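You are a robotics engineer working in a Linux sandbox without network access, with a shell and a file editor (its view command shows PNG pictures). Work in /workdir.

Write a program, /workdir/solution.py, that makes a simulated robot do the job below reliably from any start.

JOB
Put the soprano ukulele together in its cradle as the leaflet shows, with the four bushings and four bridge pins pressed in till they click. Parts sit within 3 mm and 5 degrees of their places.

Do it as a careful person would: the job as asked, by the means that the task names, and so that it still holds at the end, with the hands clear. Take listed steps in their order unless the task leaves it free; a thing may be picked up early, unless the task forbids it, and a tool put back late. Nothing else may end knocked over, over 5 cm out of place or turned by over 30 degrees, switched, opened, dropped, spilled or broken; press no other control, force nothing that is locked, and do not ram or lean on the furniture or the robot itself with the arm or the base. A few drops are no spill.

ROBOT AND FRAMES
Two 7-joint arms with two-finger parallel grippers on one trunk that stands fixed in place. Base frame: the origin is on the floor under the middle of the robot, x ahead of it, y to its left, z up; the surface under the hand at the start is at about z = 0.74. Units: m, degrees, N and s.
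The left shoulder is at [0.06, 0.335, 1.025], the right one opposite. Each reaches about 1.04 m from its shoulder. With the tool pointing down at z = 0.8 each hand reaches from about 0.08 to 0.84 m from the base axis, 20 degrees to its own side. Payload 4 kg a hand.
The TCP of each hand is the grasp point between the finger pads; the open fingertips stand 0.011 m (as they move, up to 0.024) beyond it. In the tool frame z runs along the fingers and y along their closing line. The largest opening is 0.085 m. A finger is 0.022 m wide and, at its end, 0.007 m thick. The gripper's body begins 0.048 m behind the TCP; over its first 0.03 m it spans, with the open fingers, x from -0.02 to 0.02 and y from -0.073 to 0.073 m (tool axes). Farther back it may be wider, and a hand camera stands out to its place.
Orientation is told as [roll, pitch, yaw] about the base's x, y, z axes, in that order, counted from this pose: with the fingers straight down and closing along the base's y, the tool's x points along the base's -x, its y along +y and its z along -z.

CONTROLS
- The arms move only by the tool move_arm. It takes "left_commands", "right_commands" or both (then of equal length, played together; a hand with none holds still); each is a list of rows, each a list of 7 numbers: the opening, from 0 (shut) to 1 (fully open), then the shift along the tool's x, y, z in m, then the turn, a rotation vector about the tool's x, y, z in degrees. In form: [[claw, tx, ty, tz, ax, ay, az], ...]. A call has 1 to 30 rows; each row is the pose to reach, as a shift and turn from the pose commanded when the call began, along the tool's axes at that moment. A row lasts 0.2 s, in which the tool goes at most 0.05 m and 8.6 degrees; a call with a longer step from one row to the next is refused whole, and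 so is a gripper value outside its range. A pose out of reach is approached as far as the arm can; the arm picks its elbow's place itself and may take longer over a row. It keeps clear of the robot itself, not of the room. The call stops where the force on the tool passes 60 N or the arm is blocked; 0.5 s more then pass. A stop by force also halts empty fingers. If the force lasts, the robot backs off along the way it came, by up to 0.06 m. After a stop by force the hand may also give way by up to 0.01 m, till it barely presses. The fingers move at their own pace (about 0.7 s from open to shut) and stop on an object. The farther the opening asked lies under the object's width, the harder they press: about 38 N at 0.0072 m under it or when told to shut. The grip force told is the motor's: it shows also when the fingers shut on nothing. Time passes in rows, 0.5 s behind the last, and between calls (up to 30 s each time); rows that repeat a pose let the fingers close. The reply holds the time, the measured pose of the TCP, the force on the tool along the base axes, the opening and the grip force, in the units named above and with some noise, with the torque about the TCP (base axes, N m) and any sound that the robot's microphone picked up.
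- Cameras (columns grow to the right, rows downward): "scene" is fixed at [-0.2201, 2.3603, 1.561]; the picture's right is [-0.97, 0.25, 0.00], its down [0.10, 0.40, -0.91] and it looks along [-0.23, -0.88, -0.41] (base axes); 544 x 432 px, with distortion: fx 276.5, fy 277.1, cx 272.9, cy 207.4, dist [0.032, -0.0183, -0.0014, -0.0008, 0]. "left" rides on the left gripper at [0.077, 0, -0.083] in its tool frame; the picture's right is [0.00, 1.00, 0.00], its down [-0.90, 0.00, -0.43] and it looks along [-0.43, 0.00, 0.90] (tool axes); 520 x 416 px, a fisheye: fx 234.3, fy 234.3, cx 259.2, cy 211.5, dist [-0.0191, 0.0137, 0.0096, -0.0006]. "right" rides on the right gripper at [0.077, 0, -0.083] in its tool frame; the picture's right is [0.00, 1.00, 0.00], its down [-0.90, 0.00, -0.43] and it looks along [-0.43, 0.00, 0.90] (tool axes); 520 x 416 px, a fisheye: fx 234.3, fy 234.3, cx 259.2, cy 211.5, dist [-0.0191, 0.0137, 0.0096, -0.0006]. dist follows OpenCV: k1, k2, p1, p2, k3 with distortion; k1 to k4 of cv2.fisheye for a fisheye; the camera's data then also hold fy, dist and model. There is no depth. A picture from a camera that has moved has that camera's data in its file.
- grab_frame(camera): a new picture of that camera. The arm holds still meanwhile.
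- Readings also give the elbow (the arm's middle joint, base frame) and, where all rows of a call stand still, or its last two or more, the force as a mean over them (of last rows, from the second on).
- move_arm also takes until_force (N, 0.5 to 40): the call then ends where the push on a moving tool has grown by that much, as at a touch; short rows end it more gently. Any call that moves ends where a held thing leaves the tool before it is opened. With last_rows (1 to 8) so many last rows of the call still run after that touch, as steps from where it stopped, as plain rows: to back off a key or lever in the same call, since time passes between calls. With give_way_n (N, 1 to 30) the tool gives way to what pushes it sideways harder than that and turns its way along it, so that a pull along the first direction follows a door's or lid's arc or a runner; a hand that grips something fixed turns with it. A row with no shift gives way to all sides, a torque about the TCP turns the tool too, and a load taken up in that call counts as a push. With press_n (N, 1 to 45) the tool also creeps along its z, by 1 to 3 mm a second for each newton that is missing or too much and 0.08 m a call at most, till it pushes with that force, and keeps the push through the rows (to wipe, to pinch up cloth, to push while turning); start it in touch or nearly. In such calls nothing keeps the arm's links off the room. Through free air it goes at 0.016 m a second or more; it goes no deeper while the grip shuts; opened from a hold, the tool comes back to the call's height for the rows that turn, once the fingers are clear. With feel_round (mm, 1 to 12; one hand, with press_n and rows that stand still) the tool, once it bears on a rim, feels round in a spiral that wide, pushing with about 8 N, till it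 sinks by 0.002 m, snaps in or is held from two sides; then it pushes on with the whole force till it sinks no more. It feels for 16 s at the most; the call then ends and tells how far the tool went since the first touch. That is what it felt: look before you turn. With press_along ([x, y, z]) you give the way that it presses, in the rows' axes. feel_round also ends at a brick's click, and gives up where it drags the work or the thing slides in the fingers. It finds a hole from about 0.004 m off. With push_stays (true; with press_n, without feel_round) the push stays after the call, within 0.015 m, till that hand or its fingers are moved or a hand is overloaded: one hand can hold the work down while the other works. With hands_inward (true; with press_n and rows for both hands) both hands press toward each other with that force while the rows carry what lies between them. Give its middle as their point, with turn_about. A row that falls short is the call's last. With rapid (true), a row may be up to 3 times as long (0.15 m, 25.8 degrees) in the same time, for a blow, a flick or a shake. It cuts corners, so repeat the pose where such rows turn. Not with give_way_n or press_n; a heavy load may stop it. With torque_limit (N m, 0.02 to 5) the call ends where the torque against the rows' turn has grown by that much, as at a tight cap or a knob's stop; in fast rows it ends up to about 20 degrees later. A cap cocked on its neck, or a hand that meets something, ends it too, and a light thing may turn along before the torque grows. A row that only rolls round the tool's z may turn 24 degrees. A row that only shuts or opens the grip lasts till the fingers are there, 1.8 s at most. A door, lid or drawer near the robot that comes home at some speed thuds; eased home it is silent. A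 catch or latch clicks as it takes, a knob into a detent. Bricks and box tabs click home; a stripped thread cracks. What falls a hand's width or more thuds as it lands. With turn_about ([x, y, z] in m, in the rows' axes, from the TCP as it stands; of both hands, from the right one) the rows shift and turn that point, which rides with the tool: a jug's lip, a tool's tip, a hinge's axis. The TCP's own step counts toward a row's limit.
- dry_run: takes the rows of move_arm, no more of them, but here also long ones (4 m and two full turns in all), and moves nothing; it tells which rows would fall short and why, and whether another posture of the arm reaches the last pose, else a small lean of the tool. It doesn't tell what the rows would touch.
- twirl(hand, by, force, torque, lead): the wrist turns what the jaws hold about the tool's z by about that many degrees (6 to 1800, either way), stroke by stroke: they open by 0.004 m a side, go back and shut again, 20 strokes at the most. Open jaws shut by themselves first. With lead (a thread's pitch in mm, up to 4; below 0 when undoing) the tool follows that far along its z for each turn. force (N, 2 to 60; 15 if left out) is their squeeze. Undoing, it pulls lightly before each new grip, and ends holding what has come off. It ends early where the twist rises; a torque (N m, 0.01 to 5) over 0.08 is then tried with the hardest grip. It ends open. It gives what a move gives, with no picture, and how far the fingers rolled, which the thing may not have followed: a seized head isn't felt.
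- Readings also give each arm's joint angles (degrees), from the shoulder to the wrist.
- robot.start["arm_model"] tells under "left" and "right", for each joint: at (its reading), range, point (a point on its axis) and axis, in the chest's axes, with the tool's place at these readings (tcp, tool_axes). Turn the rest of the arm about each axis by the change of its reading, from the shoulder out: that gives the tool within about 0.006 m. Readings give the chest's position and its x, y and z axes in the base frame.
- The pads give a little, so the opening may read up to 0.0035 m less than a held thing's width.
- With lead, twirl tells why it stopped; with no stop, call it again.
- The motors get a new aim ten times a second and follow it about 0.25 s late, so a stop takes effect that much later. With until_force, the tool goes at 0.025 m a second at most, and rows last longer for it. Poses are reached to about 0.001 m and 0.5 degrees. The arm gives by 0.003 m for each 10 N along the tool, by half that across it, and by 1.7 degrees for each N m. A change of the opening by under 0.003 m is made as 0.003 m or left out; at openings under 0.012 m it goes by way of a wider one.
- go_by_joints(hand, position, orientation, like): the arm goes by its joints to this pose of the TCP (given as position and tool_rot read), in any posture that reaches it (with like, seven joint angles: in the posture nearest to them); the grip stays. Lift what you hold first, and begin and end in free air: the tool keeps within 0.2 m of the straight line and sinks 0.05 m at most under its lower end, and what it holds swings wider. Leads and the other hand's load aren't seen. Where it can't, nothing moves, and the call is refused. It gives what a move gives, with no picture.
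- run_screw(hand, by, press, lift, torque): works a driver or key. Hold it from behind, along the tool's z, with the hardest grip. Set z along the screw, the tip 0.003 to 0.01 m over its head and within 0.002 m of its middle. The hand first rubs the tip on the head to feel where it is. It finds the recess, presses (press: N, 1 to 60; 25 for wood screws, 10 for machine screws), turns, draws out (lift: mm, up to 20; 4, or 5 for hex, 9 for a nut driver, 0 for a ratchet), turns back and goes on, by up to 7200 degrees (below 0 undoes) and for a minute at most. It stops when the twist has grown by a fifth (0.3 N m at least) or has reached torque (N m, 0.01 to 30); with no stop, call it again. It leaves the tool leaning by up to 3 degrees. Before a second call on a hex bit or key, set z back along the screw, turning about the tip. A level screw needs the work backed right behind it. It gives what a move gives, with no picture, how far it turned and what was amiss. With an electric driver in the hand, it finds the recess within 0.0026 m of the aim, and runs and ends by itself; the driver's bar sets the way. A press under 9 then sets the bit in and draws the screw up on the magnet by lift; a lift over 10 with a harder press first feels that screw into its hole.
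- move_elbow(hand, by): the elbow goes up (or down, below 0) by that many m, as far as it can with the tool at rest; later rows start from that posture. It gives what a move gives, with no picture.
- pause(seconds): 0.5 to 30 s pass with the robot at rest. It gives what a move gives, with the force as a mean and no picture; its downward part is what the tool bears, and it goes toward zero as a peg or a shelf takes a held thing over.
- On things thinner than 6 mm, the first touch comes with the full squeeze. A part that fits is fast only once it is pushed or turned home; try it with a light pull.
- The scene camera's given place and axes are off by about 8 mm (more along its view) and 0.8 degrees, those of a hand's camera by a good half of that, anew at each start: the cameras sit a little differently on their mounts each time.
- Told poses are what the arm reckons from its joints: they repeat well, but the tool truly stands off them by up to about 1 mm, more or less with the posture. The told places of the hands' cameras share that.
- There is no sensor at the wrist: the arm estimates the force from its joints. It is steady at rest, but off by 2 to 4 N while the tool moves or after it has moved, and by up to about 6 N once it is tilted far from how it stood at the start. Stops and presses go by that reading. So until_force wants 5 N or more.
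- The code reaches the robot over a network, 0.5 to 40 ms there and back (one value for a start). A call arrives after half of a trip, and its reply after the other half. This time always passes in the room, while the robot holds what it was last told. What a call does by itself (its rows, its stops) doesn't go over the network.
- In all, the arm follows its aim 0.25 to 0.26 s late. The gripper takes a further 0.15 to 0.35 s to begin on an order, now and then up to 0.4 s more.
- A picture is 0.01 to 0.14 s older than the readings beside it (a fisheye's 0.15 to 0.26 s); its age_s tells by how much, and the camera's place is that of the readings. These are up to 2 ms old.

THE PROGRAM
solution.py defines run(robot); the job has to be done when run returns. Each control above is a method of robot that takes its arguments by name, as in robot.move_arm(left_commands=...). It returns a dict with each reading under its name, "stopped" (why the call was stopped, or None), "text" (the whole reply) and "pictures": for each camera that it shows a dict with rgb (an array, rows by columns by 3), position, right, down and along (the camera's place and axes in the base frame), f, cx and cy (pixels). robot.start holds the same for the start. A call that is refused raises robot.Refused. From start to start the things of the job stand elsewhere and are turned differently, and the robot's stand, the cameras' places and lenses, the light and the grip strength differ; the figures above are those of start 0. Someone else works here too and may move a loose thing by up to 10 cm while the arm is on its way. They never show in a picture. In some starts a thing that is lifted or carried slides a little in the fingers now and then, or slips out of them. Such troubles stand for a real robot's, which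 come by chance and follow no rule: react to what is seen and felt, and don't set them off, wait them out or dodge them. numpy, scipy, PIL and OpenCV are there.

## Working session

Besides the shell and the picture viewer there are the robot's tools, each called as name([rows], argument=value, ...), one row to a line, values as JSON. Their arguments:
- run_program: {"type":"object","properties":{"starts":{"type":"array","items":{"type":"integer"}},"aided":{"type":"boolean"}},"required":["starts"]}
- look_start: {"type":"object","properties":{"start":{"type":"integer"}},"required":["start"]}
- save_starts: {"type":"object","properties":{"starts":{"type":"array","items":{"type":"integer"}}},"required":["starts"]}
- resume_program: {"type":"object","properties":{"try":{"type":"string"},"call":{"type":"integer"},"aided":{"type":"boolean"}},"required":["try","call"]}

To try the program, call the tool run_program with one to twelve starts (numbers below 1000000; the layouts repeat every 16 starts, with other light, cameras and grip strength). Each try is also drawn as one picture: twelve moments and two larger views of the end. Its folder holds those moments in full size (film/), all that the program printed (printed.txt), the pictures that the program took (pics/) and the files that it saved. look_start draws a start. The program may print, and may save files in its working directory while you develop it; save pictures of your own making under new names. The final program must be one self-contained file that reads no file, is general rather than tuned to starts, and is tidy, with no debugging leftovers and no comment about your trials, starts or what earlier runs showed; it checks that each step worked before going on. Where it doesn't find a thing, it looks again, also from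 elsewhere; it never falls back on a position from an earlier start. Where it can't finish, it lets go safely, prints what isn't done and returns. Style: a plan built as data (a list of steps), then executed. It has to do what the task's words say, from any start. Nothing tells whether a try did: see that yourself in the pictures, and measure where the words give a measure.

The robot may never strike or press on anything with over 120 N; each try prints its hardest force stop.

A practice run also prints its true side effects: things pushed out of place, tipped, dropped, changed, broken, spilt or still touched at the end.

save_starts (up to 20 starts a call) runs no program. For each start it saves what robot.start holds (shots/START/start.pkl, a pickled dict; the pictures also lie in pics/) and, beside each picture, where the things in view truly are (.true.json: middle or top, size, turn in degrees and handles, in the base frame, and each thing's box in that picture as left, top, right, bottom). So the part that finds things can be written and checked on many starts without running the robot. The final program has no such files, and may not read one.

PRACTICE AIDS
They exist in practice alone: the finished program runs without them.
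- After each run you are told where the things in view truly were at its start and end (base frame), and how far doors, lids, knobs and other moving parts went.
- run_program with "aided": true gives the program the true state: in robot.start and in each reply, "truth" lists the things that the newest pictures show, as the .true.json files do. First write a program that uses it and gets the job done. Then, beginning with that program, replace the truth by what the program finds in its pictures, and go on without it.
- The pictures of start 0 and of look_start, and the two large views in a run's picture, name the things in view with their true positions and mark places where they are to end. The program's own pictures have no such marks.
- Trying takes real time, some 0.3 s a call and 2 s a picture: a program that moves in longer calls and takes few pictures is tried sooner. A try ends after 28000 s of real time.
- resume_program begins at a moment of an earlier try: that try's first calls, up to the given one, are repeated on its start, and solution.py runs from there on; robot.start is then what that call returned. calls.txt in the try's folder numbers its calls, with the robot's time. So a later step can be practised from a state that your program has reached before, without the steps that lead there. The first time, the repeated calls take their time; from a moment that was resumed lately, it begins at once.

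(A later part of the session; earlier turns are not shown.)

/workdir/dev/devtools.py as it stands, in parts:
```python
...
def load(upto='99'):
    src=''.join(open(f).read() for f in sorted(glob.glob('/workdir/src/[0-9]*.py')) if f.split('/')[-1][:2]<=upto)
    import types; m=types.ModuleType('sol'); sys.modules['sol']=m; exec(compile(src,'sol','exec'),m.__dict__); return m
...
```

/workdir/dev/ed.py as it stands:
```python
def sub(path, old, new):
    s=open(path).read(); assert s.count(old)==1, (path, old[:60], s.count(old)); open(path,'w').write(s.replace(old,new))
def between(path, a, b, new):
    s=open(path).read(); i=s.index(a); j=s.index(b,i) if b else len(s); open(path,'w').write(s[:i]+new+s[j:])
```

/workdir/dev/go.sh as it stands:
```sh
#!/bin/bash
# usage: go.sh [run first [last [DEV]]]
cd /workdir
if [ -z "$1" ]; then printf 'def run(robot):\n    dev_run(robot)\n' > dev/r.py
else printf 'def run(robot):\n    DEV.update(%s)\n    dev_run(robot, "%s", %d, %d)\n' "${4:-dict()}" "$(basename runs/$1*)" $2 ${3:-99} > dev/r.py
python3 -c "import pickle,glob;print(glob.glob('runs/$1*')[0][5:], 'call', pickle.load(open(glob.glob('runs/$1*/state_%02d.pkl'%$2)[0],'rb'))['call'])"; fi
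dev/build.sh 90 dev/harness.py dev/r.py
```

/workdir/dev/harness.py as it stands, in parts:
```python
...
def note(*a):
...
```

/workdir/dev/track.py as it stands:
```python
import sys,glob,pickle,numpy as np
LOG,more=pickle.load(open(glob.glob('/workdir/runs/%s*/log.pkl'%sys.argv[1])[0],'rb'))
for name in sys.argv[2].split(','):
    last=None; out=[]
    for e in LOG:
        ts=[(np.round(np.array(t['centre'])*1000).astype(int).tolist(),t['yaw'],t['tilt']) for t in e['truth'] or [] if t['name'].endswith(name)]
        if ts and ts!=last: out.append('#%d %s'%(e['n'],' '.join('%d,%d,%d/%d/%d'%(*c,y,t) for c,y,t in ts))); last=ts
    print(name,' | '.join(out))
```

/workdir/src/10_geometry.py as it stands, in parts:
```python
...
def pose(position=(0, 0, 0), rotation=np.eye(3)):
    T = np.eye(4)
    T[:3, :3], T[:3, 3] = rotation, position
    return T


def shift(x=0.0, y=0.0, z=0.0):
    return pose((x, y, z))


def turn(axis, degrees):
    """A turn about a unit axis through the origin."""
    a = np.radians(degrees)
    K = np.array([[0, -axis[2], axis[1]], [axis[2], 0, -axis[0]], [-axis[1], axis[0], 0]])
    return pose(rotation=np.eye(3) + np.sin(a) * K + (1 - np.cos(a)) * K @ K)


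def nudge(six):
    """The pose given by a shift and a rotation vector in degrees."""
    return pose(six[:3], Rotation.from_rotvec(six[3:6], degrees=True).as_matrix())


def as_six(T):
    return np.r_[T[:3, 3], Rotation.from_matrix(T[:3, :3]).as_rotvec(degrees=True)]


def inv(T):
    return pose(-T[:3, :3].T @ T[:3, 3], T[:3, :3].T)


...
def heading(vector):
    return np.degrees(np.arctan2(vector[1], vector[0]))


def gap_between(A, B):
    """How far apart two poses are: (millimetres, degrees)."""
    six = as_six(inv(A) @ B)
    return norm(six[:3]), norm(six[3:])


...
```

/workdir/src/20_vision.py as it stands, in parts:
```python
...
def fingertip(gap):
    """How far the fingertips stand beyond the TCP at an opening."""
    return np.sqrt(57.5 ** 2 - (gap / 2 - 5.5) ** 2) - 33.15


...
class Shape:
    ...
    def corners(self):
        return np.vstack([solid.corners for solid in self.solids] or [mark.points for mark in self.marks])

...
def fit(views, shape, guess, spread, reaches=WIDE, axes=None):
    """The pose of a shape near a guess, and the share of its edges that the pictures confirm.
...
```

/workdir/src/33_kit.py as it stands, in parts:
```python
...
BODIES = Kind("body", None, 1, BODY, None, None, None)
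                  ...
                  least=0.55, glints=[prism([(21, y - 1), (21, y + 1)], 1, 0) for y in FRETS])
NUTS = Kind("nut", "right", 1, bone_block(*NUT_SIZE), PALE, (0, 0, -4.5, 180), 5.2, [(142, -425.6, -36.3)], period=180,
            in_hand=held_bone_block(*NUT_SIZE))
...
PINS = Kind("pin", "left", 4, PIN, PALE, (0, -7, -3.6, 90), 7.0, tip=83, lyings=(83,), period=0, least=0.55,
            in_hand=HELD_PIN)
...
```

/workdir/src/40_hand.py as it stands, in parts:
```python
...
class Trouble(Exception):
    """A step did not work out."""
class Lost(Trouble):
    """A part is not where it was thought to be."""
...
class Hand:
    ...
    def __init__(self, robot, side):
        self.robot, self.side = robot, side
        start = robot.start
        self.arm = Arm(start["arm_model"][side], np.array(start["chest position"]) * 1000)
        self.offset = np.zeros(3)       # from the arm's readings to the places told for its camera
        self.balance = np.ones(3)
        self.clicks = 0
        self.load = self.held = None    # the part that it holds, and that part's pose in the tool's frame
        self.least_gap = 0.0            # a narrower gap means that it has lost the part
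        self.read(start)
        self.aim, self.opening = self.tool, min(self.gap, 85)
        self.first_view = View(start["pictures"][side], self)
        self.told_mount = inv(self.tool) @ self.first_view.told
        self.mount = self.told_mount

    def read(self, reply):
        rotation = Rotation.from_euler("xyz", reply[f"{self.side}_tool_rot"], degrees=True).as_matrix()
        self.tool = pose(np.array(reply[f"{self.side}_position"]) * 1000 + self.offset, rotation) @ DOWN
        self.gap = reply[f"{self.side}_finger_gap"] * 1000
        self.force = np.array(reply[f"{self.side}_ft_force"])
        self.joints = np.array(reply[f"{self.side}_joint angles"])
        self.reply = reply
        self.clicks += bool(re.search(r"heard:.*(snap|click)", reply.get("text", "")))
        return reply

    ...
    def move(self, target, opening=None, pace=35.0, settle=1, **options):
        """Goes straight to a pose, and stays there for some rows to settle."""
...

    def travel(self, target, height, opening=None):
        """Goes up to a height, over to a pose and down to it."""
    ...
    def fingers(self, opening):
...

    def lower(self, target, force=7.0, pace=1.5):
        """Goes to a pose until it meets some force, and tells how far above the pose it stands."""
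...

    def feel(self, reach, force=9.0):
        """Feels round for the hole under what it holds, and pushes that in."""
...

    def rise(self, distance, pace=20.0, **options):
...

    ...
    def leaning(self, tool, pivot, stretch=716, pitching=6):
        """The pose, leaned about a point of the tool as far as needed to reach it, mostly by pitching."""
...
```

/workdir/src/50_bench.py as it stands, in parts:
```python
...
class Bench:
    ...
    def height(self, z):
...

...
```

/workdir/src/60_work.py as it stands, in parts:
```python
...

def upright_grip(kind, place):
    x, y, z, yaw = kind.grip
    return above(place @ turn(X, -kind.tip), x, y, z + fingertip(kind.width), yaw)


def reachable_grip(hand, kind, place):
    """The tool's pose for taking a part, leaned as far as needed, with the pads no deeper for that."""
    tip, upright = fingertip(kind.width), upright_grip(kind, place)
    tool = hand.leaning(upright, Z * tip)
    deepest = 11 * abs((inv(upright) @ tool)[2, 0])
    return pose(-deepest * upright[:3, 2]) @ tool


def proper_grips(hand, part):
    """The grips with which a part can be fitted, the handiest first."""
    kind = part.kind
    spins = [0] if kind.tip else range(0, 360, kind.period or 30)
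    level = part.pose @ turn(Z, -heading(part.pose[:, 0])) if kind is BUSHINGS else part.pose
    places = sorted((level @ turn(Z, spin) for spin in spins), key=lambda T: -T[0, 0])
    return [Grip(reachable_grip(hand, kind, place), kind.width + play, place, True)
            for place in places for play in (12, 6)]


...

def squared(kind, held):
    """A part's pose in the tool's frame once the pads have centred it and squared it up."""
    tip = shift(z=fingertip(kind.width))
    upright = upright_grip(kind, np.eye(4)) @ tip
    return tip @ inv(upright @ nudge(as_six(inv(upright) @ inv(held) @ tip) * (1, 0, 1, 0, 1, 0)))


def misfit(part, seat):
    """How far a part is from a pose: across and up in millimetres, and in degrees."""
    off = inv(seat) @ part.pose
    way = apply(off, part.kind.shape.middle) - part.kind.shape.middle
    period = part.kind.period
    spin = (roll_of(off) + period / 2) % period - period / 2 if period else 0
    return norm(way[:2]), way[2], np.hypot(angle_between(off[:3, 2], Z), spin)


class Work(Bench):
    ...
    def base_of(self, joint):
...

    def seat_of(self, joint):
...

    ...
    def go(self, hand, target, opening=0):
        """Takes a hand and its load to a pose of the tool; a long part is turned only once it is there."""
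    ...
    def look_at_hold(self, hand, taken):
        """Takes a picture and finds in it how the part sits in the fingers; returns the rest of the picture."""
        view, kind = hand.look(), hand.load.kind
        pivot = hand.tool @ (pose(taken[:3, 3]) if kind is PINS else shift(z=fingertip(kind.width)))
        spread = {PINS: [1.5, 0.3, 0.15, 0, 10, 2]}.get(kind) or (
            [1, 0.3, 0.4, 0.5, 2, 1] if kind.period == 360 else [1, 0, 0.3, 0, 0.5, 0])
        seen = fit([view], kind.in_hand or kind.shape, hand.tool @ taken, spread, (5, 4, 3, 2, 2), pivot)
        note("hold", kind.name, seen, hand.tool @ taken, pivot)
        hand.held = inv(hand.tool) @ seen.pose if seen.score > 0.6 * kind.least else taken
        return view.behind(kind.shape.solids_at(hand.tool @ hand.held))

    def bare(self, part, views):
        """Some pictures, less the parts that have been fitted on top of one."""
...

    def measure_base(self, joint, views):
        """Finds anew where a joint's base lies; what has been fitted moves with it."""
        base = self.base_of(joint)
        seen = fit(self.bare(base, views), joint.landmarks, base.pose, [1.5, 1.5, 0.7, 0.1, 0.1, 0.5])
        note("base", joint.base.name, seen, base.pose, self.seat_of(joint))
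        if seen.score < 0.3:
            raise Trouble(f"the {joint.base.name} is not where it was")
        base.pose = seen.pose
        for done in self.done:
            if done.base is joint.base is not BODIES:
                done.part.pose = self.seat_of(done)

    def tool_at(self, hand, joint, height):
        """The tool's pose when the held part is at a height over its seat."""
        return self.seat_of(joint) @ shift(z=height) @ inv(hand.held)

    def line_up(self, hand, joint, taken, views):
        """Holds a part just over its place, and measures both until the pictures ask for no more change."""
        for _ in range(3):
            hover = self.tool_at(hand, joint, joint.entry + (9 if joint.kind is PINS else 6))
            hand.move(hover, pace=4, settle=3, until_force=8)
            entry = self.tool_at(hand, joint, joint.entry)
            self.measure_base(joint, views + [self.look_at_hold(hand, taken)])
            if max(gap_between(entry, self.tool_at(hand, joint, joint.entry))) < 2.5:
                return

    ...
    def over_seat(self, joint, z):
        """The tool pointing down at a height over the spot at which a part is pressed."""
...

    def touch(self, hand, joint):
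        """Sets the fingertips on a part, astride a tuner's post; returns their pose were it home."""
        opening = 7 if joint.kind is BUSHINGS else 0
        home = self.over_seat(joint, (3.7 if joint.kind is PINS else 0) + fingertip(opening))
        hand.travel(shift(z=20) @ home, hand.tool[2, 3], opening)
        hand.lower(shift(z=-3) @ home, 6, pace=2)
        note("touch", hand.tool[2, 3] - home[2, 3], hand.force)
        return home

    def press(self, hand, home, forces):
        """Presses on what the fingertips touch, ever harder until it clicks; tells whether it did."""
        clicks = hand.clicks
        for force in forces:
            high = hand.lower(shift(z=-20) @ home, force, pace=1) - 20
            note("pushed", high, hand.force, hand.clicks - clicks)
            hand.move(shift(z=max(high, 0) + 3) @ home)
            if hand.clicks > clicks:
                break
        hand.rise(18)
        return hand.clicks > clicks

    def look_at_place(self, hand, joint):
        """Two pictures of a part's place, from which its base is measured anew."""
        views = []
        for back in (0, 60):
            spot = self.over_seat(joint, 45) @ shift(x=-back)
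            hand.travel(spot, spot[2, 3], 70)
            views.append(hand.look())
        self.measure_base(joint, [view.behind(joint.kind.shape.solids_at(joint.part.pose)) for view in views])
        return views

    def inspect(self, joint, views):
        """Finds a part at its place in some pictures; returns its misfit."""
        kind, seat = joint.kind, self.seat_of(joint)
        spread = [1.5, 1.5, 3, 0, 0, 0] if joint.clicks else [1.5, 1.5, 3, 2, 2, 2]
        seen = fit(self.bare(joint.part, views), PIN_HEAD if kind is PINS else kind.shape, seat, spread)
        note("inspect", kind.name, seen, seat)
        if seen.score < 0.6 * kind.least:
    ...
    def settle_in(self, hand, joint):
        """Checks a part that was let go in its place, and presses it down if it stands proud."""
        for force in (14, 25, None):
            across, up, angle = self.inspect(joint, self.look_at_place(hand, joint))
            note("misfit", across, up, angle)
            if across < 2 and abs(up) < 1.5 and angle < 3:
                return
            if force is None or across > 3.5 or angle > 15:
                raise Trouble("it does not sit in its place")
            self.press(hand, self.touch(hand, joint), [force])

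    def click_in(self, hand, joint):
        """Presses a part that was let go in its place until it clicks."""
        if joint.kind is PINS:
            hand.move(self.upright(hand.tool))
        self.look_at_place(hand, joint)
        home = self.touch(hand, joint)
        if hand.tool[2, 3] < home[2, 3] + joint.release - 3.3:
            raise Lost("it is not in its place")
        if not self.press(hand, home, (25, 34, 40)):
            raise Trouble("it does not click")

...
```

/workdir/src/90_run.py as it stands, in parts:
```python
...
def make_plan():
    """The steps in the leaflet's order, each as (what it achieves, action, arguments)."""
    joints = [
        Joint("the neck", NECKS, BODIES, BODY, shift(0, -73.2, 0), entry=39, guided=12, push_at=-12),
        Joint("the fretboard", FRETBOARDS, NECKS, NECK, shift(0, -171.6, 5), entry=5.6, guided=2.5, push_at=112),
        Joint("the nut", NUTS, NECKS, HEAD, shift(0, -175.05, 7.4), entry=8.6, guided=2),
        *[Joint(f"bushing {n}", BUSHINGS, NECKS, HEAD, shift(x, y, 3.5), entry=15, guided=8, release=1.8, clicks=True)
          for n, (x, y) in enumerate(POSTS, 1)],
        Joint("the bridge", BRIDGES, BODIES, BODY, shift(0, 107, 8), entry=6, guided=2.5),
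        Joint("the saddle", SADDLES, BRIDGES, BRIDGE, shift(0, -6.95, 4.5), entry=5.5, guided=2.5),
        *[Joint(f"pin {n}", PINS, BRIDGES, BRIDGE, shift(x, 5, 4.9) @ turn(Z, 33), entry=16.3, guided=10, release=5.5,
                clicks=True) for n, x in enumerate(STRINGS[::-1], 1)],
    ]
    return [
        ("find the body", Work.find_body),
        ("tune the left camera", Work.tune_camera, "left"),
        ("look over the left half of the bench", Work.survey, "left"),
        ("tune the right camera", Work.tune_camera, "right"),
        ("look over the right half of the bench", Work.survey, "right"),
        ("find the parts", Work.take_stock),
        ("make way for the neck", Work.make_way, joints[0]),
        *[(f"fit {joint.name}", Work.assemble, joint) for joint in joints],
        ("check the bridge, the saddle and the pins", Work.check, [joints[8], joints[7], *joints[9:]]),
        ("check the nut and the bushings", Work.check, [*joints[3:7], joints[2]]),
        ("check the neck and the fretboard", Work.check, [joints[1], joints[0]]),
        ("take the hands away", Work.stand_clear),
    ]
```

```bash
cd /workdir && cat > /tmp/e1.py <<'EOF'
import sys; sys.path.insert(0,'dev')
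from ed import *
W='src/60_work.py'
between(W,'def reachable_grip','def proper_grips','''def reachable_grip(hand, kind, place):
    """The tool's pose for taking a part, leaned as far as needed; its higher pad still reaches the usual depth."""
    upright = upright_grip(kind, place)
    tool = hand.leaning(upright, Z * fingertip(kind.width))
    pitch, roll = abs((inv(upright) @ tool)[2, :2])
    return pose((kind.width / 2 * roll - 11 * pitch) * upright[:3, 2]) @ tool


''')
between(W,'def squared','def misfit','''def squared(kind, held):
    """A part's pose in the tool's frame once the pads have centred it and squared it up; a broad one keeps its list."""
    tip = shift(z=fingertip(kind.width))
    upright = upright_grip(kind, np.eye(4)) @ tip
    kept = (1, 0, 1, kind.width > 20, 1, 0)
    return tip @ inv(upright @ nudge(as_six(inv(upright) @ inv(held) @ tip) * kept))


''')
sub(W,'[1, 0.3, 0.4, 0.5, 2, 1] if kind.period == 360','[1, 0.3, 0.4, 1, 2, 1] if kind.period == 360')
between(W,'    def measure_base','    def tool_at','''    def measure_base(self, joint, views):
        """Finds anew where a joint's base lies, and tells whether it showed; what has been fitted moves with it."""
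        base = self.base_of(joint)
        level = self.height(sum(done.seat[2, 3] for done in self.done if done.part is base))
        guess = shift(*base.pose[:2, 3], level) @ turn(Z, heading(base.pose[:, 0]))
        seen = fit(self.bare(base, views), joint.landmarks, guess, [1.5, 1.5, 0.7, 0.1, 0.1, 0.5])
        note("base", joint.base.name, seen, guess, self.seat_of(joint))
        if seen.score < 0.3:
            return False
        base.pose = seen.pose
        for done in self.done:
            if done.base is joint.base is not BODIES:
                done.part.pose = self.seat_of(done)
        return True

''')
between(W,'    def line_up','    def upright','''    def line_up(self, hand, joint, taken):
        """Brings the held part just over its place, and measures both until the pictures ask for no more change."""
        kind, views = joint.kind, []
        if kind is PINS:
            lookouts = [self.tool_at(hand, joint, joint.entry + 10) @ shift(0, y, -70) for y in (30, -30)]
        else:
            lookouts = [self.tool_at(hand, joint, joint.entry + 22) @ (shift(y=45) if kind.long else shift(x=-60))]
        if hand.tool[2, 2] < -0.7:
            self.go(hand, self.upright(lookouts[0]) if kind is PINS else lookouts[0])
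        for lookout in lookouts:
            if max(gap_between(hand.aim, lookout)) > 3:
                hand.move(lookout, settle=3)
            views.append(self.look_at_hold(hand, taken))
        hand.move(self.tool_at(hand, joint, joint.entry + 16))
        for _ in range(3):
            hover = self.tool_at(hand, joint, joint.entry + (9 if kind is PINS else 6))
            hand.move(hover, pace=4, settle=3, until_force=8)
            entry = self.tool_at(hand, joint, joint.entry)
            if not self.measure_base(joint, views + [self.look_at_hold(hand, taken)]):
                raise Trouble(f"the {joint.base.name} is not where it was")
            if max(gap_between(entry, self.tool_at(hand, joint, joint.entry))) < 2.5:
                return

    def insert(self, hand, joint):
        """Lines the held part up with its place, lowers it in, feeling for the way if need be, and lets it go."""
        kind, taken = joint.kind, hand.held
        for further in (0, 0, 1.3, -1.3) if kind is PINS else (0, 0, 0):
            self.line_up(hand, joint, taken)
            seated = self.tool_at(hand, joint, 0) @ shift(z=further)
            hand.move(shift(z=joint.entry + 2) @ seated, pace=4, settle=2)
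            high = hand.lower(shift(z=joint.release) @ seated, 6) + joint.release
            note("lowered", high, hand.force, as_six(inv(seated) @ hand.tool))
            if high > joint.guided and kind is not PINS:
                hand.feel(2.5)
                high = hand.tool[2, 3] - seated[2, 3]
                note("felt", high, hand.force, as_six(inv(seated) @ hand.tool))
            if high < joint.guided:
                joint.part, hand.load.pose = hand.load, hand.tool @ hand.held
                hand.fingers(kind.width + 7)
                hand.rise(22)
                return
            hand.rise(joint.entry + 10 - high, pace=4, until_force=8)
        raise Trouble("it does not go in")

''')
between(W,'    def touch','    def look_at_place','''    def touch(self, hand, joint):
        """Sets the shut fingertips on a part; returns their pose were it home."""
        home = self.over_seat(joint, joint.kind.shape.corners[:, 2].max() * joint.clicks + fingertip(0))
        hand.travel(shift(z=20) @ home, hand.tool[2, 3], 0)
        hand.lower(shift(z=-3) @ home, 6, pace=2)
        note("touch", hand.tool[2, 3] - home[2, 3], hand.force)
        if hand.tool[2, 3] < home[2, 3] - 2.5:
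            raise Lost("it is not in its place")
        return home

    def clasp(self, hand, joint):
        """Grips a part that stands on a post, where it cannot be pressed from above; returns the grip's home."""
        kind = joint.kind
        home = self.over_seat(joint, kind.grip[2] + fingertip(kind.width))
        hand.travel(shift(z=20) @ home, hand.tool[2, 3], kind.width + 7)
        hand.lower(shift(z=joint.release) @ home, 6, pace=3)
        hand.fingers(0)
        note("clasp", hand.tool[2, 3] - home[2, 3], hand.gap, hand.force)
        if hand.gap < 0.7 * kind.width:
            raise Lost("it is not in its place")
        return home

    def press(self, hand, home, forces):
        """Presses on what the fingers touch, ever harder until it clicks; tells whether it did."""
        clicks = hand.clicks
        for force in forces:
            high = hand.lower(shift(z=-20) @ home, force, pace=1) - 20
            note("pushed", high, hand.force, hand.clicks - clicks)
            hand.move(hand.tool)
            if hand.clicks > clicks:
                break
        if hand.gap > 3:
            hand.fingers(hand.gap + 7)
        hand.rise(22)
        return hand.clicks > clicks

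''')
sub(W,'''            if across < 2 and abs(up) < 1.5 and angle < 3:''','''            if across < 2 and abs(up) < (1.5 if force == 14 else 2.2) and angle < 3:''')
sub(W,'''        home = self.touch(hand, joint)
        if hand.tool[2, 3] < home[2, 3] + joint.release - 3.3:
            raise Lost("it is not in its place")
        if not self.press''','''        home = self.touch(hand, joint) if joint.kind is PINS else self.clasp(hand, joint)
        if not self.press''')
sub('src/33_kit.py','PALE, (0, 0, -4.5, 180), 5.2','PALE, (0, 0, -3.2, 180), 5.2')
R='src/90_run.py'
sub(R,'entry=5.6, guided=2.5, push_at=112','entry=5.6, guided=4.5, push_at=112')
sub(R,'entry=8.6, guided=2)','entry=8.6, guided=2.4)')
sub(R,'entry=15, guided=8, release=1.8','entry=15, guided=11, release=1.8')
EOF
python3 /tmp/e1.py; grep -h -E "touch|pushed" runs/025_start14/notes.txt | cut -c1-120; dev/go.sh
```

```text
 424  564.2 touch 5.35 [ 0.8 -0.5  1.7]
 425  569.8 pushed -0.05 [-1.3 -0.2  5.6] 1
 467  626.3 touch 5.76 [0.6 0.6 3. ]
 468  632.1 pushed -0.24 [0.9 0.1 5.3] 1
 552  767.3 touch 5.83 [-0.4  0.7  2.8]
 553  773.1 pushed 0.03 [-0.7  1.1  4.4] 1
 622  885.4 touch 5.59 [ 0.  -0.7  3.3]
 623  891.1 pushed -0.11 [0.3 1.2 4.8] 1
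1718 solution.py
```

```bash
cd /workdir && cat > /tmp/e2.py <<'EOF'
import sys; sys.path.insert(0,'dev')
from ed import *
W='src/60_work.py'
sub(W,'''        clicks = hand.clicks
        for force in forces:
            high = hand.lower(shift(z=-20) @ home, force, pace=1) - 20
            note("pushed", high, hand.force, hand.clicks - clicks)
            hand.move(hand.tool)
            if hand.clicks > clicks:
                break
''','''        for force in forces:
            high = hand.lower(shift(z=-20) @ home, force, pace=1) - 20
            note("pushed", high, hand.force, hand.clicked)
            hand.move(hand.tool)
            if hand.clicked:
                break
''')
sub(W,'        return hand.clicks > clicks\n','        return hand.clicked\n')
sub(W,'''        kind, taken = joint.kind, hand.held
        for further''','''        kind, taken, hand.clicked = joint.kind, hand.held, False
        for further''')
H='src/40_hand.py'
sub(H,'        self.clicks = 0\n','        self.clicked = False\n')
sub(H,'self.clicks += bool(','self.clicked |= bool(')
EOF
python3 /tmp/e2.py; dev/go.sh
```

```text
1717 solution.py
```

run_program(starts=[0,1,2,3], aided=true)

```text
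start 0: the program ran to its end; ended at 255 s after 168 calls; force stops 0; side effects: none; picture: runs/029_start0/film.png
truly, at the start (base frame, m): ukulele neck middle [0.64, -0.124, 0.77], turned -175.0 degrees; fretboard middle [0.735, 0.12, 0.765], turned -90.0 degrees; bone nut middle [0.725, -0.365, 0.766], turned -90.0 degrees; bridge middle [0.72, 0.3, 0.765], turned -90.0 degrees; bone saddle middle [0.56, 0.26, 0.766], turned -90.0 degrees; tuner bushing middle [0.53, -0.33, 0.764], turned -90.0 degrees; tuner bushing middle [0.56, -0.375, 0.764], turned -90.0 degrees; tuner bushing middle [0.59, -0.33, 0.764], turned -90.0 degrees; tuner bushing middle [0.62, -0.375, 0.764], turned -90.0 degrees; soprano ukulele body middle [0.583, 0.105, 0.784], turned -90.0 degrees; ukulele workboard middle [0.635, -0.03, 0.767], turned -90.0 degrees
truly, at the end (base frame, m): ukulele neck middle [0.583, -0.141, 0.794], turned -90.0 degrees; fretboard middle [0.583, -0.079, 0.81], turned -90.0 degrees; bone nut middle [0.578, -0.187, 0.813], turned 90.0 degrees; bridge middle [0.72, 0.3, 0.765], turned -90.0 degrees; bridge pin middle [0.533, 0.374, 0.743], turned -163.0 degrees; bridge pin middle [0.466, 0.342, 0.743], turned 66.0 degrees; bridge pin middle [0.46, 0.261, 0.743], turned 117.0 degrees; bridge pin middle [0.663, 0.323, 0.756], turned 159.0 degrees; tuner bushing middle [0.53, -0.33, 0.764], turned -90.0 degrees; tuner bushing middle [0.56, -0.375, 0.764], turned -90.0 degrees; tuner bushing middle [0.59, -0.33, 0.764], turned -90.0 degrees; tuner bushing middle [0.62, -0.375, 0.764], turned -90.0 degrees; ukulele workboard middle [0.635, -0.03, 0.767], turned -90.0 degrees; blue lead middle [0.435, 0.717, 0.743]; yellow lead middle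 [0.365, 0.718, 0.743]; red lead middle [0.295, 0.717, 0.743]
The nut: it slipped out of the fingers.
The nut: it slipped out of the fingers.
The nut: there is no room for the fingers beside the nut.
The nut: there is no room for the fingers beside the nut.
The nut: there is no room for the fingers beside the nut.
The nut: there is no room for the fingers beside the nut.
The nut: there is no room for the fingers beside the nut.
The nut: there is no room for the fingers beside the nut.
step 9 .py", line 1568, in assemble
    raise Trouble("it went wrong every time")
<run_path>.Trouble: it went wrong every time

start 1: the program ran to its end; ended at 402 s after 286 calls; force stops 0; side effects: none; picture: runs/029_start1/film.png
truly, at the start (base frame, m): ukulele neck middle [0.778, -0.226, 0.779], turned -90.0 degrees; fretboard middle [0.785, 0.07, 0.765], turned -90.0 degrees; bone nut middle [0.775, -0.415, 0.766], turned -90.0 degrees; bridge middle [0.77, 0.25, 0.765], turned -90.0 degrees; bone saddle middle [0.61, 0.21, 0.766], turned -90.0 degrees; bridge pin middle [0.504, 0.289, 0.743], turned 54.0 degrees; bridge pin middle [0.51, 0.244, 0.743], turned 180.0 degrees; bridge pin middle [0.612, 0.285, 0.756], turned 142.0 degrees; tuner bushing middle [0.58, -0.38, 0.764], turned -90.0 degrees; tuner bushing middle [0.61, -0.425, 0.764], turned -90.0 degrees; tuner bushing middle [0.64, -0.38, 0.764], turned -90.0 degrees; soprano ukulele body middle [0.633, 0.055, 0.784], turned -90.0 degrees; ukulele workboard middle [0.685, -0.08, 0.767], turned -90.0 degrees
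truly, at the end (base frame, m): ukulele neck middle [0.633, -0.19, 0.794], turned -90.0 degrees; fretboard middle [0.633, -0.128, 0.81], turned -90.0 degrees; bone nut middle [0.775, -0.415, 0.766], turned -90.0 degrees; tuner bushing middle [0.58, -0.38, 0.764], turned -90.0 degrees; tuner bushing middle [0.61, -0.425, 0.764], turned -90.0 degrees; tuner bushing middle [0.64, -0.38, 0.764], turned -90.0 degrees; tuner bushing middle [0.67, -0.425, 0.764], turned -90.0 degrees; ukulele workboard middle [0.685, -0.08, 0.767], turned -90.0 degrees; soprano ukulele body middle [0.633, 0.056, 0.784], turned -90.0 degrees; ukulele leaflet middle [0.969, -0.088, 0.873], turned -90.0 degrees; teal t-shirt middle [0.658, -0.731, 0.772], its own corners (two of the hem, then the upper outer ends) [[0.579, -0.735, 0.741], [0.651, -0.727, 0.741], [0.707, -0.829, 0.741], [0.603, -0.654, 0.741]], the middle of its top edge [0.742, -0.753, 0.745], 20% lying open
The fretboard: the left hand did not get where it was sent.
The fretboard: the left hand did not get where it was sent.
The fretboard: the left hand did not get where it was sent.
The fretboard: the left hand did not get where it was sent.
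The fretboard: the left hand did not get where it was sent.
The fretboard: the left hand did not get where it was sent.
The fretboard: the left hand did not get where it was sent.
The fretboard: the left hand did not get where it was sent.
step 8 .py", line 1568, in assemble
    raise Trouble("it went wrong every time")
<run_path>.Trouble: it went wrong every time

start 2: the program ran to its end; ended at 754 s after 505 calls; force stops 0; side effects: none; picture: runs/029_start2/film.png
truly, at the start (base frame, m): ukulele neck middle [0.705, -0.191, 0.77], turned -1.0 degrees; fretboard middle [0.785, 0.121, 0.765], turned -90.0 degrees; bone nut middle [0.775, -0.365, 0.766], turned -90.0 degrees; bridge middle [0.77, 0.3, 0.765], turned -90.0 degrees; bone saddle middle [0.61, 0.26, 0.766], turned -90.0 degrees; bridge pin middle [0.512, 0.256, 0.743], turned -19.0 degrees; soprano ukulele body middle [0.633, 0.105, 0.784], turned -90.0 degrees
truly, at the end (base frame, m): ukulele neck middle [0.635, -0.138, 0.794], turned -90.0 degrees; fretboard middle [0.635, -0.076, 0.81], turned -89.0 degrees; bone nut middle [0.635, -0.185, 0.81], turned -89.0 degrees; bridge middle [0.77, 0.301, 0.765], turned -90.0 degrees; tuner bushing middle [0.652, -0.217, 0.81], turned -67.0 degrees; tuner bushing middle [0.611, -0.374, 0.764], turned -90.0 degrees; tuner bushing middle [0.641, -0.329, 0.764], turned -90.0 degrees; tuner bushing middle [0.671, -0.374, 0.764], turned -90.0 degrees; ukulele workboard middle [0.686, -0.029, 0.767], turned -90.0 degrees; red plug middle [0.365, 0.613, 0.747], turned 171.0 degrees; red plug middle [0.325, 0.613, 0.747], turned 13.0 degrees; soprano ukulele body middle [0.633, 0.107, 0.784], turned -90.0 degrees; yellow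 lead middle [0.415, 0.718, 0.743]; red lead middle [0.344, 0.718, 0.743]; ukulele leaflet middle [0.968, -0.012, 0.873], turned -89.0 degrees; white lead middle [0.626, 0.718, 0.743]
The nut: the fingers closed on nothing.
The nut: it does not sit in its place.
The bushing: it does not click.
The bushing: it does not click.
The bushing: it does not click.
The bushing: it does not click.
The bushing: it does not click.
The bushing: it does not click.
The bushing: it does not click.
The bushing: it does not click.
step 10 .py", line 1568, in assemble
    raise Trouble("it went wrong every time")
<run_path>.Trouble: it went wrong every time

start 3: the program ran to its end; ended at 831 s after 550 calls; force stops 0; side effects: none; picture: runs/029_start3/film.png
truly, at the start (base frame, m): ukulele neck middle [0.728, -0.175, 0.779], turned -90.0 degrees; fretboard middle [0.735, 0.121, 0.765], turned -90.0 degrees; bone nut middle [0.725, -0.365, 0.766], turned -90.0 degrees; bridge middle [0.72, 0.3, 0.765], turned -90.0 degrees; bone saddle middle [0.56, 0.26, 0.766], turned -90.0 degrees; tuner bushing middle [0.53, -0.33, 0.764], turned -90.0 degrees; tuner bushing middle [0.56, -0.375, 0.764], turned -90.0 degrees; soprano ukulele body middle [0.583, 0.105, 0.784], turned -90.0 degrees
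truly, at the end (base frame, m): ukulele neck middle [0.583, -0.143, 0.794], turned -90.0 degrees; fretboard middle [0.583, -0.081, 0.81], turned -90.0 degrees; bone nut middle [0.582, -0.19, 0.81], turned -90.0 degrees; bridge middle [0.583, 0.166, 0.812], turned -90.0 degrees; bone saddle middle [0.582, 0.159, 0.816], turned -90.0 degrees; bridge pin middle [0.563, 0.171, 0.812], turned -56.0 degrees; bridge pin middle [0.589, 0.171, 0.812], turned 141.0 degrees; bridge pin middle [0.602, 0.17, 0.812], turned 107.0 degrees; bridge pin middle [0.576, 0.171, 0.812], turned -162.0 degrees; tuner bushing middle [0.599, -0.222, 0.808], turned -90.0 degrees; tuner bushing middle [0.567, -0.222, 0.808], turned -90.0 degrees; tuner bushing middle [0.599, -0.257, 0.808], turned -90.0 degrees; tuner bushing middle [0.567, -0.257, 0.808], turned -89.0 degrees; blue lead middle [0.434, 0.717, 0.743]; yellow lead middle [0.365, 0.718, 0.743]; green lead middle [0.506, 0.718, 0.743]
The pin: the fingers closed on nothing.
```

```bash
cd /workdir; sed -n '/step 9/,$p' runs/029_start0/notes.txt | cut -c1-190 | head -40; python3 dev/track.py 029_start0 nut; echo; sed -n '/step 8/,$p' runs/029_start1/notes.txt | cut -c1-220 | head -24; awk '$1>=92 && $1<=112' runs/029_start1/trace.txt | cut -c1-170
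```

```text
 112  172.3 ==== step 9 fit the nut real 82
 118  185.4 examine nut [-0.07  0.03  0.09 -0.    0.   -0.54] [0.97] #28
 121  188.1 examine nut [ 0.05  0.02  0.8  -0.   -0.05 -0.37] [0.95 0.78] #29
 124  192.4 grip 5.30 0.06
 125  194.0    > stopped in row 5 (right hand): the held thing left the tool; the commanded pose is now the measured one
 125  194.0 PRINT The nut: it slipped out of the fingers.
 125  194.0 TROUBLE [ 142.02 -426.01   -1.84 -179.99    1.76    0.  ]
 137  215.1 examine nut [ 0.14  0.37 -0.01 -0.   -0.01 -0.56] [0.72] #32
 140  217.9 examine nut [-0.04 -0.13 -0.5  -0.   -0.01  0.74] [0.93 0.75] #33
 143  222.3 grip 5.30 -0.39
 147  227.9 hold nut [-0.72 -0.   -0.06  0.   -0.04  0.  ] [0.46] #34
 148  229.1    > stopped in row 3 (right hand): the held thing left the tool; the commanded pose is now the measured one
 148  229.1 PRINT The nut: it slipped out of the fingers.
 148  229.1 TROUBLE [   1.09 -249.56   52.76  180.      0.12   -0.31]
 156  241.8 PRINT The nut: there is no room for the fingers beside the nut.
 156  241.8 TROUBLE [  41.59 -225.11   70.7    -0.14  179.92   -0.09]
 158  244.4 PRINT The nut: there is no room for the fingers beside the nut.
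 158  244.4 TROUBLE [  41.5  -224.97   95.76   -0.12  179.9     0.  ]
 160  246.5 PRINT The nut: there is no room for the fingers beside the nut.
 160  246.5 TROUBLE [  41.2  -224.27  120.96   -0.12  179.9     0.  ]
 162  248.6 PRINT The nut: there is no room for the fingers beside the nut.
 162  248.6 TROUBLE [  41.2  -224.77  145.56   -0.12  179.9     0.  ]
 164  250.7 PRINT The nut: there is no room for the fingers beside the nut.
 164  250.7 TROUBLE [  41.   -225.17  169.96   -0.12  179.9     0.  ]
 166  252.8 PRINT The nut: there is no room for the fingers beside the nut.
 166  252.8 TROUBLE [  40.9  -225.37  195.26   -0.12  179.9     0.  ]
 168  254.8 Traceback (most recent call last):
  File "solution.py", line 1708, in dev_run
    action(work, *arguments)
    ~~~~~~^^^^^^^^^^^^^^^^^^
  File "solution.py", line 1568, in assemble
    raise Trouble("it went wrong every time")
<run_path>.Trouble: it went wrong every time

nut #0 725,-365,766/-90/0 | #30 725,-365,766/-91/0 | #34 523,-189,840/-90/1 | #35 578,-187,813/90/151

  82  122.6 ==== step 8 fit the fretboard real 63
  88  133.9 examine fretboard [-0.47 -0.15 -0.    0.24 -0.05 -0.23] [0.83] #22
  91  136.7 examine fretboard [-0.11  0.03 -0.    0.01 -0.11 -0.03] [0.82 0.89] #23
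  94  141.7 grip 40.10 0.01
  98  147.8 hold fretboard [-0.41  0.26 -0.03  0.   -0.16 -0.1 ] [0.77] #24
 101  150.7 hold fretboard [-0.43  0.27  0.01  0.02 -0.18 -0.08] [0.77] #25
 101  150.7 base neck [ 2.09  0.47  0.05 -0.02  0.    0.26] [0.91 0.56] #25
 103  153.4 lowered 2.18 [-1.4 -2.2 -0.6] [ 0.59  0.26 -2.15 -0.02  0.17 -0.17]
 107  158.2    > left hand out of reach, approached as far as the arm can: row 2 (row 2: joint 4 at its end (1 is at the shoulder); short by 0.006 m and 0.0 degrees)
 107  158.2 PRINT The fretboard: the left hand did not get where it was sent.
 107  158.2 TROUBLE [  -4.5  -128.95   50.   -126.91  127.05   -0.44]
 112  163.3 examine fretboard [ 1.12 -0.02 -1.61  0.03  0.03  0.1 ] [0.63] #26
 115  166.2 examine fretboard [ 0.05 -0.09 -0.81  0.25 -0.06 -0.01] [0.63 0.66] #27
 118  170.9 grip 40.10 0.27
 122  174.9 hold fretboard [-0.08 -0.    0.02 -0.21 -0.13 -0.05] [0.76] #28
 125  177.7 hold fretboard [-0.06 -0.04 -0.04 -0.05 -0.1  -0.04] [0.79] #29
 125  177.7 base neck [ 0.46 -0.95 -0.33  0.    0.   -0.07] [0.81 0.44] #29
 127  181.2 lowered 1.00 [-0.9 -2.   0.5] [-0.27  0.29 -1.04  0.2   0.24  0.28]
 132  186.8    > left hand out of reach, approached as far as the arm can: row 2 (row 2: joint 4 at its end (1 is at the shoulder); short by 0.009 m and 0.0 degrees)
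 132  186.8 PRINT The fretboard: the left hand did not get where it was sent.
 132  186.8 TROUBLE [  -5.1  -128.25   49.1  -127.38  127.08   -0.33]
 137  191.8 examine fretboard [ 0.29 -0.27 -0.58  0.14  0.02  0.1 ] [0.64] #30
 140  194.4 examine fretboard [-0.02 -0.   -0.1   0.08  0.02 -0.02] [0.64 0.65] #31
 143  198.9 grip 40.10 -0.01
  92  138.1 move_ l rows 4 open 52.0  | pos [782.4  79.3 799.4] rot [-6.7 12.5 89.3] gap 52.4 grip 0 F [-0.7 -1.1 -1.6]
  93  139.6 move_ l rows 5 open 52.0 {'until_force': 8} | pos [782.   79.  784.5] rot [-6.7 12.5 89.3] gap 52.4 grip 0 F [-0.8  0.1  0.2]
  94  141.7 move_ l rows 2 open 0.0  | pos [782.1  79.3 785.6] rot [-6.7 12.5 89.3] gap 40.1 grip 31 F [-1.7  0.3  1.8]
  95  143.2 move_ l rows 5 open 0.0 {'until_force': 12} | pos [782.2  79.2 797.7] rot [-6.6 12.5 89.3] gap 40.1 grip 30 F [-1.5 -0.8 -1.7]
  96  146.4 move_ l rows 13 open 0.0  | pos [ 583.9 -118.8  852.3] rot [-6.6 12.5 88.8] gap 40.1 grip 31 F [ 0.8 -0.7 -1.9]
  97  147.8 move_ l rows 4 open 0.0  | pos [ 584.1 -119.   851.8] rot [-6.6 12.5 88.8] gap 40.1 grip 31 F [-0.4 -0.3 -2.1]
  99  148.9 move_ l rows 3 open 0.0  | pos [ 628.9 -119.2  852.4] rot [-6.4 12.5 89.3] gap 40.1 grip 31 F [-1.2 -1.4 -0.8]
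 100  150.7 move_ l rows 6 open 0.0 {'until_force': 8} | pos [ 630.1 -119.7  841.3] rot [-6.4 12.5 88.8] gap 40.1 grip 30 F [ 0.1 -0.7  0.2]
 102  151.8 move_ l rows 3 open 0.0  | pos [ 631.2 -118.9  837.1] rot [-6.5 13.1 89.3] gap 40.1 grip 31 F [-1.7 -1.3 -3.1]
 103  153.4 move_ l rows 8 open 0.0 {'until_force': 6} | pos [ 630.4 -119.1  832.4] rot [-6.5 12.9 89.4] gap 40.1 grip 31 F [-1.4 -2.2 -0.6]
 104  154.8 move_ l rows 2 open 47.0  | pos [ 630.9 -118.8  832.6] rot [-6.5 12.9 89.4] gap 46.9 grip 0 F [-1.  -1.   0.1]
 105  155.9 move_ l rows 3 open 47.0  | pos [ 631.5 -118.6  854.8] rot [-6.5 12.9 89.4] gap 46.9 grip 0 F [ 0.7 -1.3 -1.8]
 106  157.1 move_ l rows 3 open 70.0  | pos [ 610.2 -102.4  856.5] rot [ 0.1 -0.1 90. ] gap 70.0 grip 0 F [ 0.9 -2.5 -1.3]
 107  158.2 move_ l rows 5 open 70.0  | pos [ 627.7 -117.7  857.4] rot [-0.5 -0.1 90. ] gap 70.0 grip 0 F [-0.2  0.7  0.2]
 108  159.5 move_ l rows 2 open 76.0  | pos [ 627.7 -117.6  857.6] rot [-0.5 -0.1 90.1] gap 76.2 grip 0 F [0.  0.7 0.1]
 109  160.8 move_ l rows 3 open 76.0  | pos [604.9 -98.9 883.4] rot [-0.6  0.  90.1] gap 76.2 grip 0 F [-0.2 -0.4 -0.4]
 110  162.0 move_ l rows 2 open 52.0  | pos [631.6 -61.2 861.1] rot [-1.   6.5 90.1] gap 52.0 grip 0 F [-0.9 -1.5 -1.8]
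 111  163.3 move_ l rows 4 open 52.0  | pos [632.5 -61.5 862.3] rot [-1.   6.5 90.1] gap 52.0 grip 0 F [-1.6 -1.  -2. ]
```

```bash
cd /workdir && sed -n '/step 9/,$p' runs/029_start2/notes.txt | cut -c1-170 | head -75; python3 dev/track.py 029_start2 nut,neck | cut -c1-900
```

```text
 113  172.5 ==== step 9 fit the nut real 88
 119  185.1 examine nut [-0.13  0.05  0.14 -0.    0.01 -1.11] [1.] #28
 122  188.1 examine nut [ 0.1   0.08  0.39 -0.    0.04 -0.31] [1. 1.] #29
 125  192.8 grip 0.00 2.12
 125  192.8 PRINT The nut: the fingers closed on nothing.
 125  192.8 TROUBLE [ 142.02 -426.03  -12.57  179.97   -0.98    2.36]
 137  213.9 examine nut [-0.1  -0.12  0.06  0.   -0.    0.33] [1.] #32
 140  216.6 examine nut [ 0.18 -0.19  0.59 -0.    0.01 -0.47] [0.88 0.85] #33
 143  220.9 grip 5.20 -0.51
 147  226.7 hold nut [0.05 0.   0.   0.   0.   0.  ] [0.16] #34
 150  229.6 hold nut [ 0.08  0.    0.01 -0.    0.01  0.  ] [1.] #35
 150  229.6 base neck [ 0.37 -0.47 -0.43  0.07 -0.05  0.04] [0.83 0.62] #35
 152  233.3 lowered 4.15 [ 0.  -0.6  0.5] [ 0.59 -0.22 -4.14 -0.08 -0.11  0.13]
 153  250.4    > the right tool went since the first touch: [0.0053, 0.0011, -0.0033]
 153  250.4 felt 0.65 [-2.7 -4.7  6.5] [ 5.82 -1.21 -0.53  0.03 -0.91 -0.27]
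 162  259.1 base neck [ 1.25  0.71 -0.25  0.07 -0.02  0.24] [0.7  0.89] #37
 162  259.1 inspect nut [ 3.75  0.11  1.21  0.01 -0.43 -0.15] [0.95 1.  ] #37
 162  259.1 misfit 3.79 1.21 0.46
 162  259.1 PRINT The nut: it does not sit in its place.
 162  259.1 TROUBLE [ -59.3  -247.47   51.77 -179.95   -0.39   -0.21]
 167  264.5 examine nut [-0.17  0.11  0.02  0.   -0.01  0.13] [1.] #38
 170  267.2 examine nut [-0.02  0.   -0.6  -0.   -0.02 -0.  ] [1.   0.89] #39
 173  271.6 grip 5.20 -0.03
 177  275.6 hold nut [-0.29 -0.   -0.02  0.   -0.02  0.  ] [0.31] #40
 180  278.5 hold nut [ 0.07  0.   -0.02  0.   -0.04 -0.  ] [1.] #41
 180  278.5 base neck [-0.48  0.19 -0.17  0.07 -0.04  0.08] [0.85 0.61] #41
 182  282.5 lowered 3.77 [ 0.   0.7 -0.2] [ 0.27  0.1  -3.77 -0.07 -0.2  -0.24]
 183  299.7    > the right tool went since the first touch: [-0.0016, 0.0, -0.0034]
 183  299.7 felt 0.37 [-4.9 -4.6 10.2] [-1.42 -0.21 -0.37 -0.07 -0.2  -1.14]
 192  308.2 base neck [-0.41 -0.34 -0.46  0.05 -0.02 -0.37] [0.68 0.79] #43
 192  308.2 inspect nut [-0.74 -0.12  1.13  0.08 -0.99  0.83] [1. 1.] #43
 192  308.2 misfit 0.65 1.13 1.30
 192  308.2 ==== step 10 fit bushing 1 real 164
 196  312.4 examine bushing [-0.26 -0.03 -0.29 -0.01 -0.   -0.07] [0.92] #44
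 199  315.2 examine bushing [-0.03 -0.23 -0.47  0.06 -0.02  0.76] [0.86 0.76] #45
 202  319.8 grip 12.40 0.34
 206  324.6 hold bushing [ 0.04  0.    0.05  0.   -0.02 -0.  ] [0.39] #46
 209  327.6 hold bushing [ 0.08  0.   -0.04  0.   -0.05  0.  ] [0.56] #47
 209  327.6 base neck [ 0.07  0.4  -0.26  0.02 -0.05 -0.1 ] [0.83 0.67] #47
 211  331.8 lowered 1.54 [-0.1  0.6  1. ] [ 0.21  0.33 -1.54  0.08  0.03  0.19]
 218  338.6 base neck [ 0.95 -0.21 -0.42  0.03 -0.04  0.32] [0.66 0.79] #49
 222  345.0 clasp 1.50 12.40 [-0.7  0.9  2.7]
 223  349.9 pushed -2.00 [-1.2  1.2  3.1] False
 225  355.4 pushed -2.40 [-3.4 -1.9 27.9] False
 227  360.7 pushed -2.40 [-7.5 -2.5 28. ] False
 230  364.1 PRINT The bushing: it does not click.
 230  364.1 TROUBLE [  18.98 -280.88   41.53  179.9     0.91    0.16]
 238  371.8 examine bushing [-0.55 -0.83  0.11 -0.02  0.   -0.21] [0.48] #51
 241  376.1 grip 12.40 -0.30
 245  380.1 hold bushing [ 0.77 -0.    0.1   0.   -0.03  0.  ] [0.33] #52
 248  383.1 hold bushing [ 0.76  0.    0.04  0.   -0.05  0.  ] [0.51] #53
 248  383.1 base neck [ 0.03 -0.32 -0.28  0.03 -0.04 -0.06] [0.84 0.67] #53
 250  387.3 lowered 2.03 [0.5 0.9 0.9] [-0.05  0.19 -2.03 -0.03 -0.11  0.16]
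 257  393.5 base neck [-0.09  0.22 -0.43  0.04 -0.03  0.03] [0.66 0.77] #55
 261  400.0 clasp 2.11 12.40 [0.3 0.2 1.4]
 262  405.1 pushed -1.89 [-2.3 -1.8  5.6] False
 264  410.6 pushed -2.19 [-8.9 -3.1 29.8] False
 266  416.0 pushed -2.19 [-9.1 -2.9 30.9] False
 269  419.4 PRINT The bushing: it does not click.
 269  419.4 TROUBLE [  20.48 -279.28   41.83  180.     -0.04    0.79]
 277  427.1 examine bushing [ 0.6   0.6   0.21  0.01 -0.01 -0.19] [0.63] #57
 280  431.4 grip 12.40 0.14
 284  435.7 hold bushing [-0.    0.    0.04  0.   -0.02  0.  ] [0.4] #58
 287  438.6 hold bushing [-0.09  0.    0.01  0.   -0.05 -0.  ] [0.59] #59
 287  438.6 base neck [-0.15  0.23 -0.31  0.05 -0.03 -0.15] [0.85 0.7 ] #59
 289  442.6 lowered 2.35 [0.3 0.2 0.6] [ 0.32  0.03 -2.35  0.15  0.05 -0.16]
 296  448.9 base neck [ 0.09  0.05 -0.13  0.04 -0.05  0.02] [0.68 0.82] #61
 300  455.4 clasp 2.11 12.40 [-1.1 -0.6  2.2]
 301  460.5 pushed -2.89 [-6.  -3.4 26.4] False
 303  465.8 pushed -2.79 [-7.1 -4.  28. ] False
 305  471.1 pushed -2.79 [-6.2 -4.2 27. ] False
 308  474.5 PRINT The bushing: it does not click.
 308  474.5 TROUBLE [  20.38 -279.58   42.23 -179.99   -0.59   -1.73]
 316  482.4 examine bushing [ 0.68  0.34  0.2   0.03  0.   -0.08] [0.6] #63
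 319  486.9 grip 11.60 -0.46
nut #0 775,-365,766/-90/0 | #30 775,-364,766/-90/0 | #34 574,-186,839/-90/7 | #35 634,-186,824/-90/7 | #36 638,-185,810/-89/0 | #40 575,-186,841/-90/9 | #41 635,-186,825/-90/9 | #42 633,-186,810/-89/0 | #48 634,-186,810/-88/0 | #50 634,-186,810/-89/0 | #58 634,-185,810/-89/0 | #74 635,-185,810/-89/0 | #76 634,-185,810/-89/0 | #80 635,-185,810/-89/0 | #82 634,-185,810/-89/0 | #84 635,-185,810/-89/0 | #90 634,-185,810/-90/0
neck #0 705,-191,770/-1/4 | #18 678,-140,854/-90/0 | #19 633,-140,839/-90/0 | #20 633,-140,794/-90/0 | #26 634,-140,794/-90/0 | #36 634,-139,794/-90/0 | #48 634,-139,794/-89/0 | #50 634,-139,794/-90/0 | #68 635,-139,794/-90/0 | #72 634,-139,794/-90/0 | #74 635,-138,794/-90/0 | #78 634,-138,794/-90/0 | #80 635,-138,794/-90/0
```

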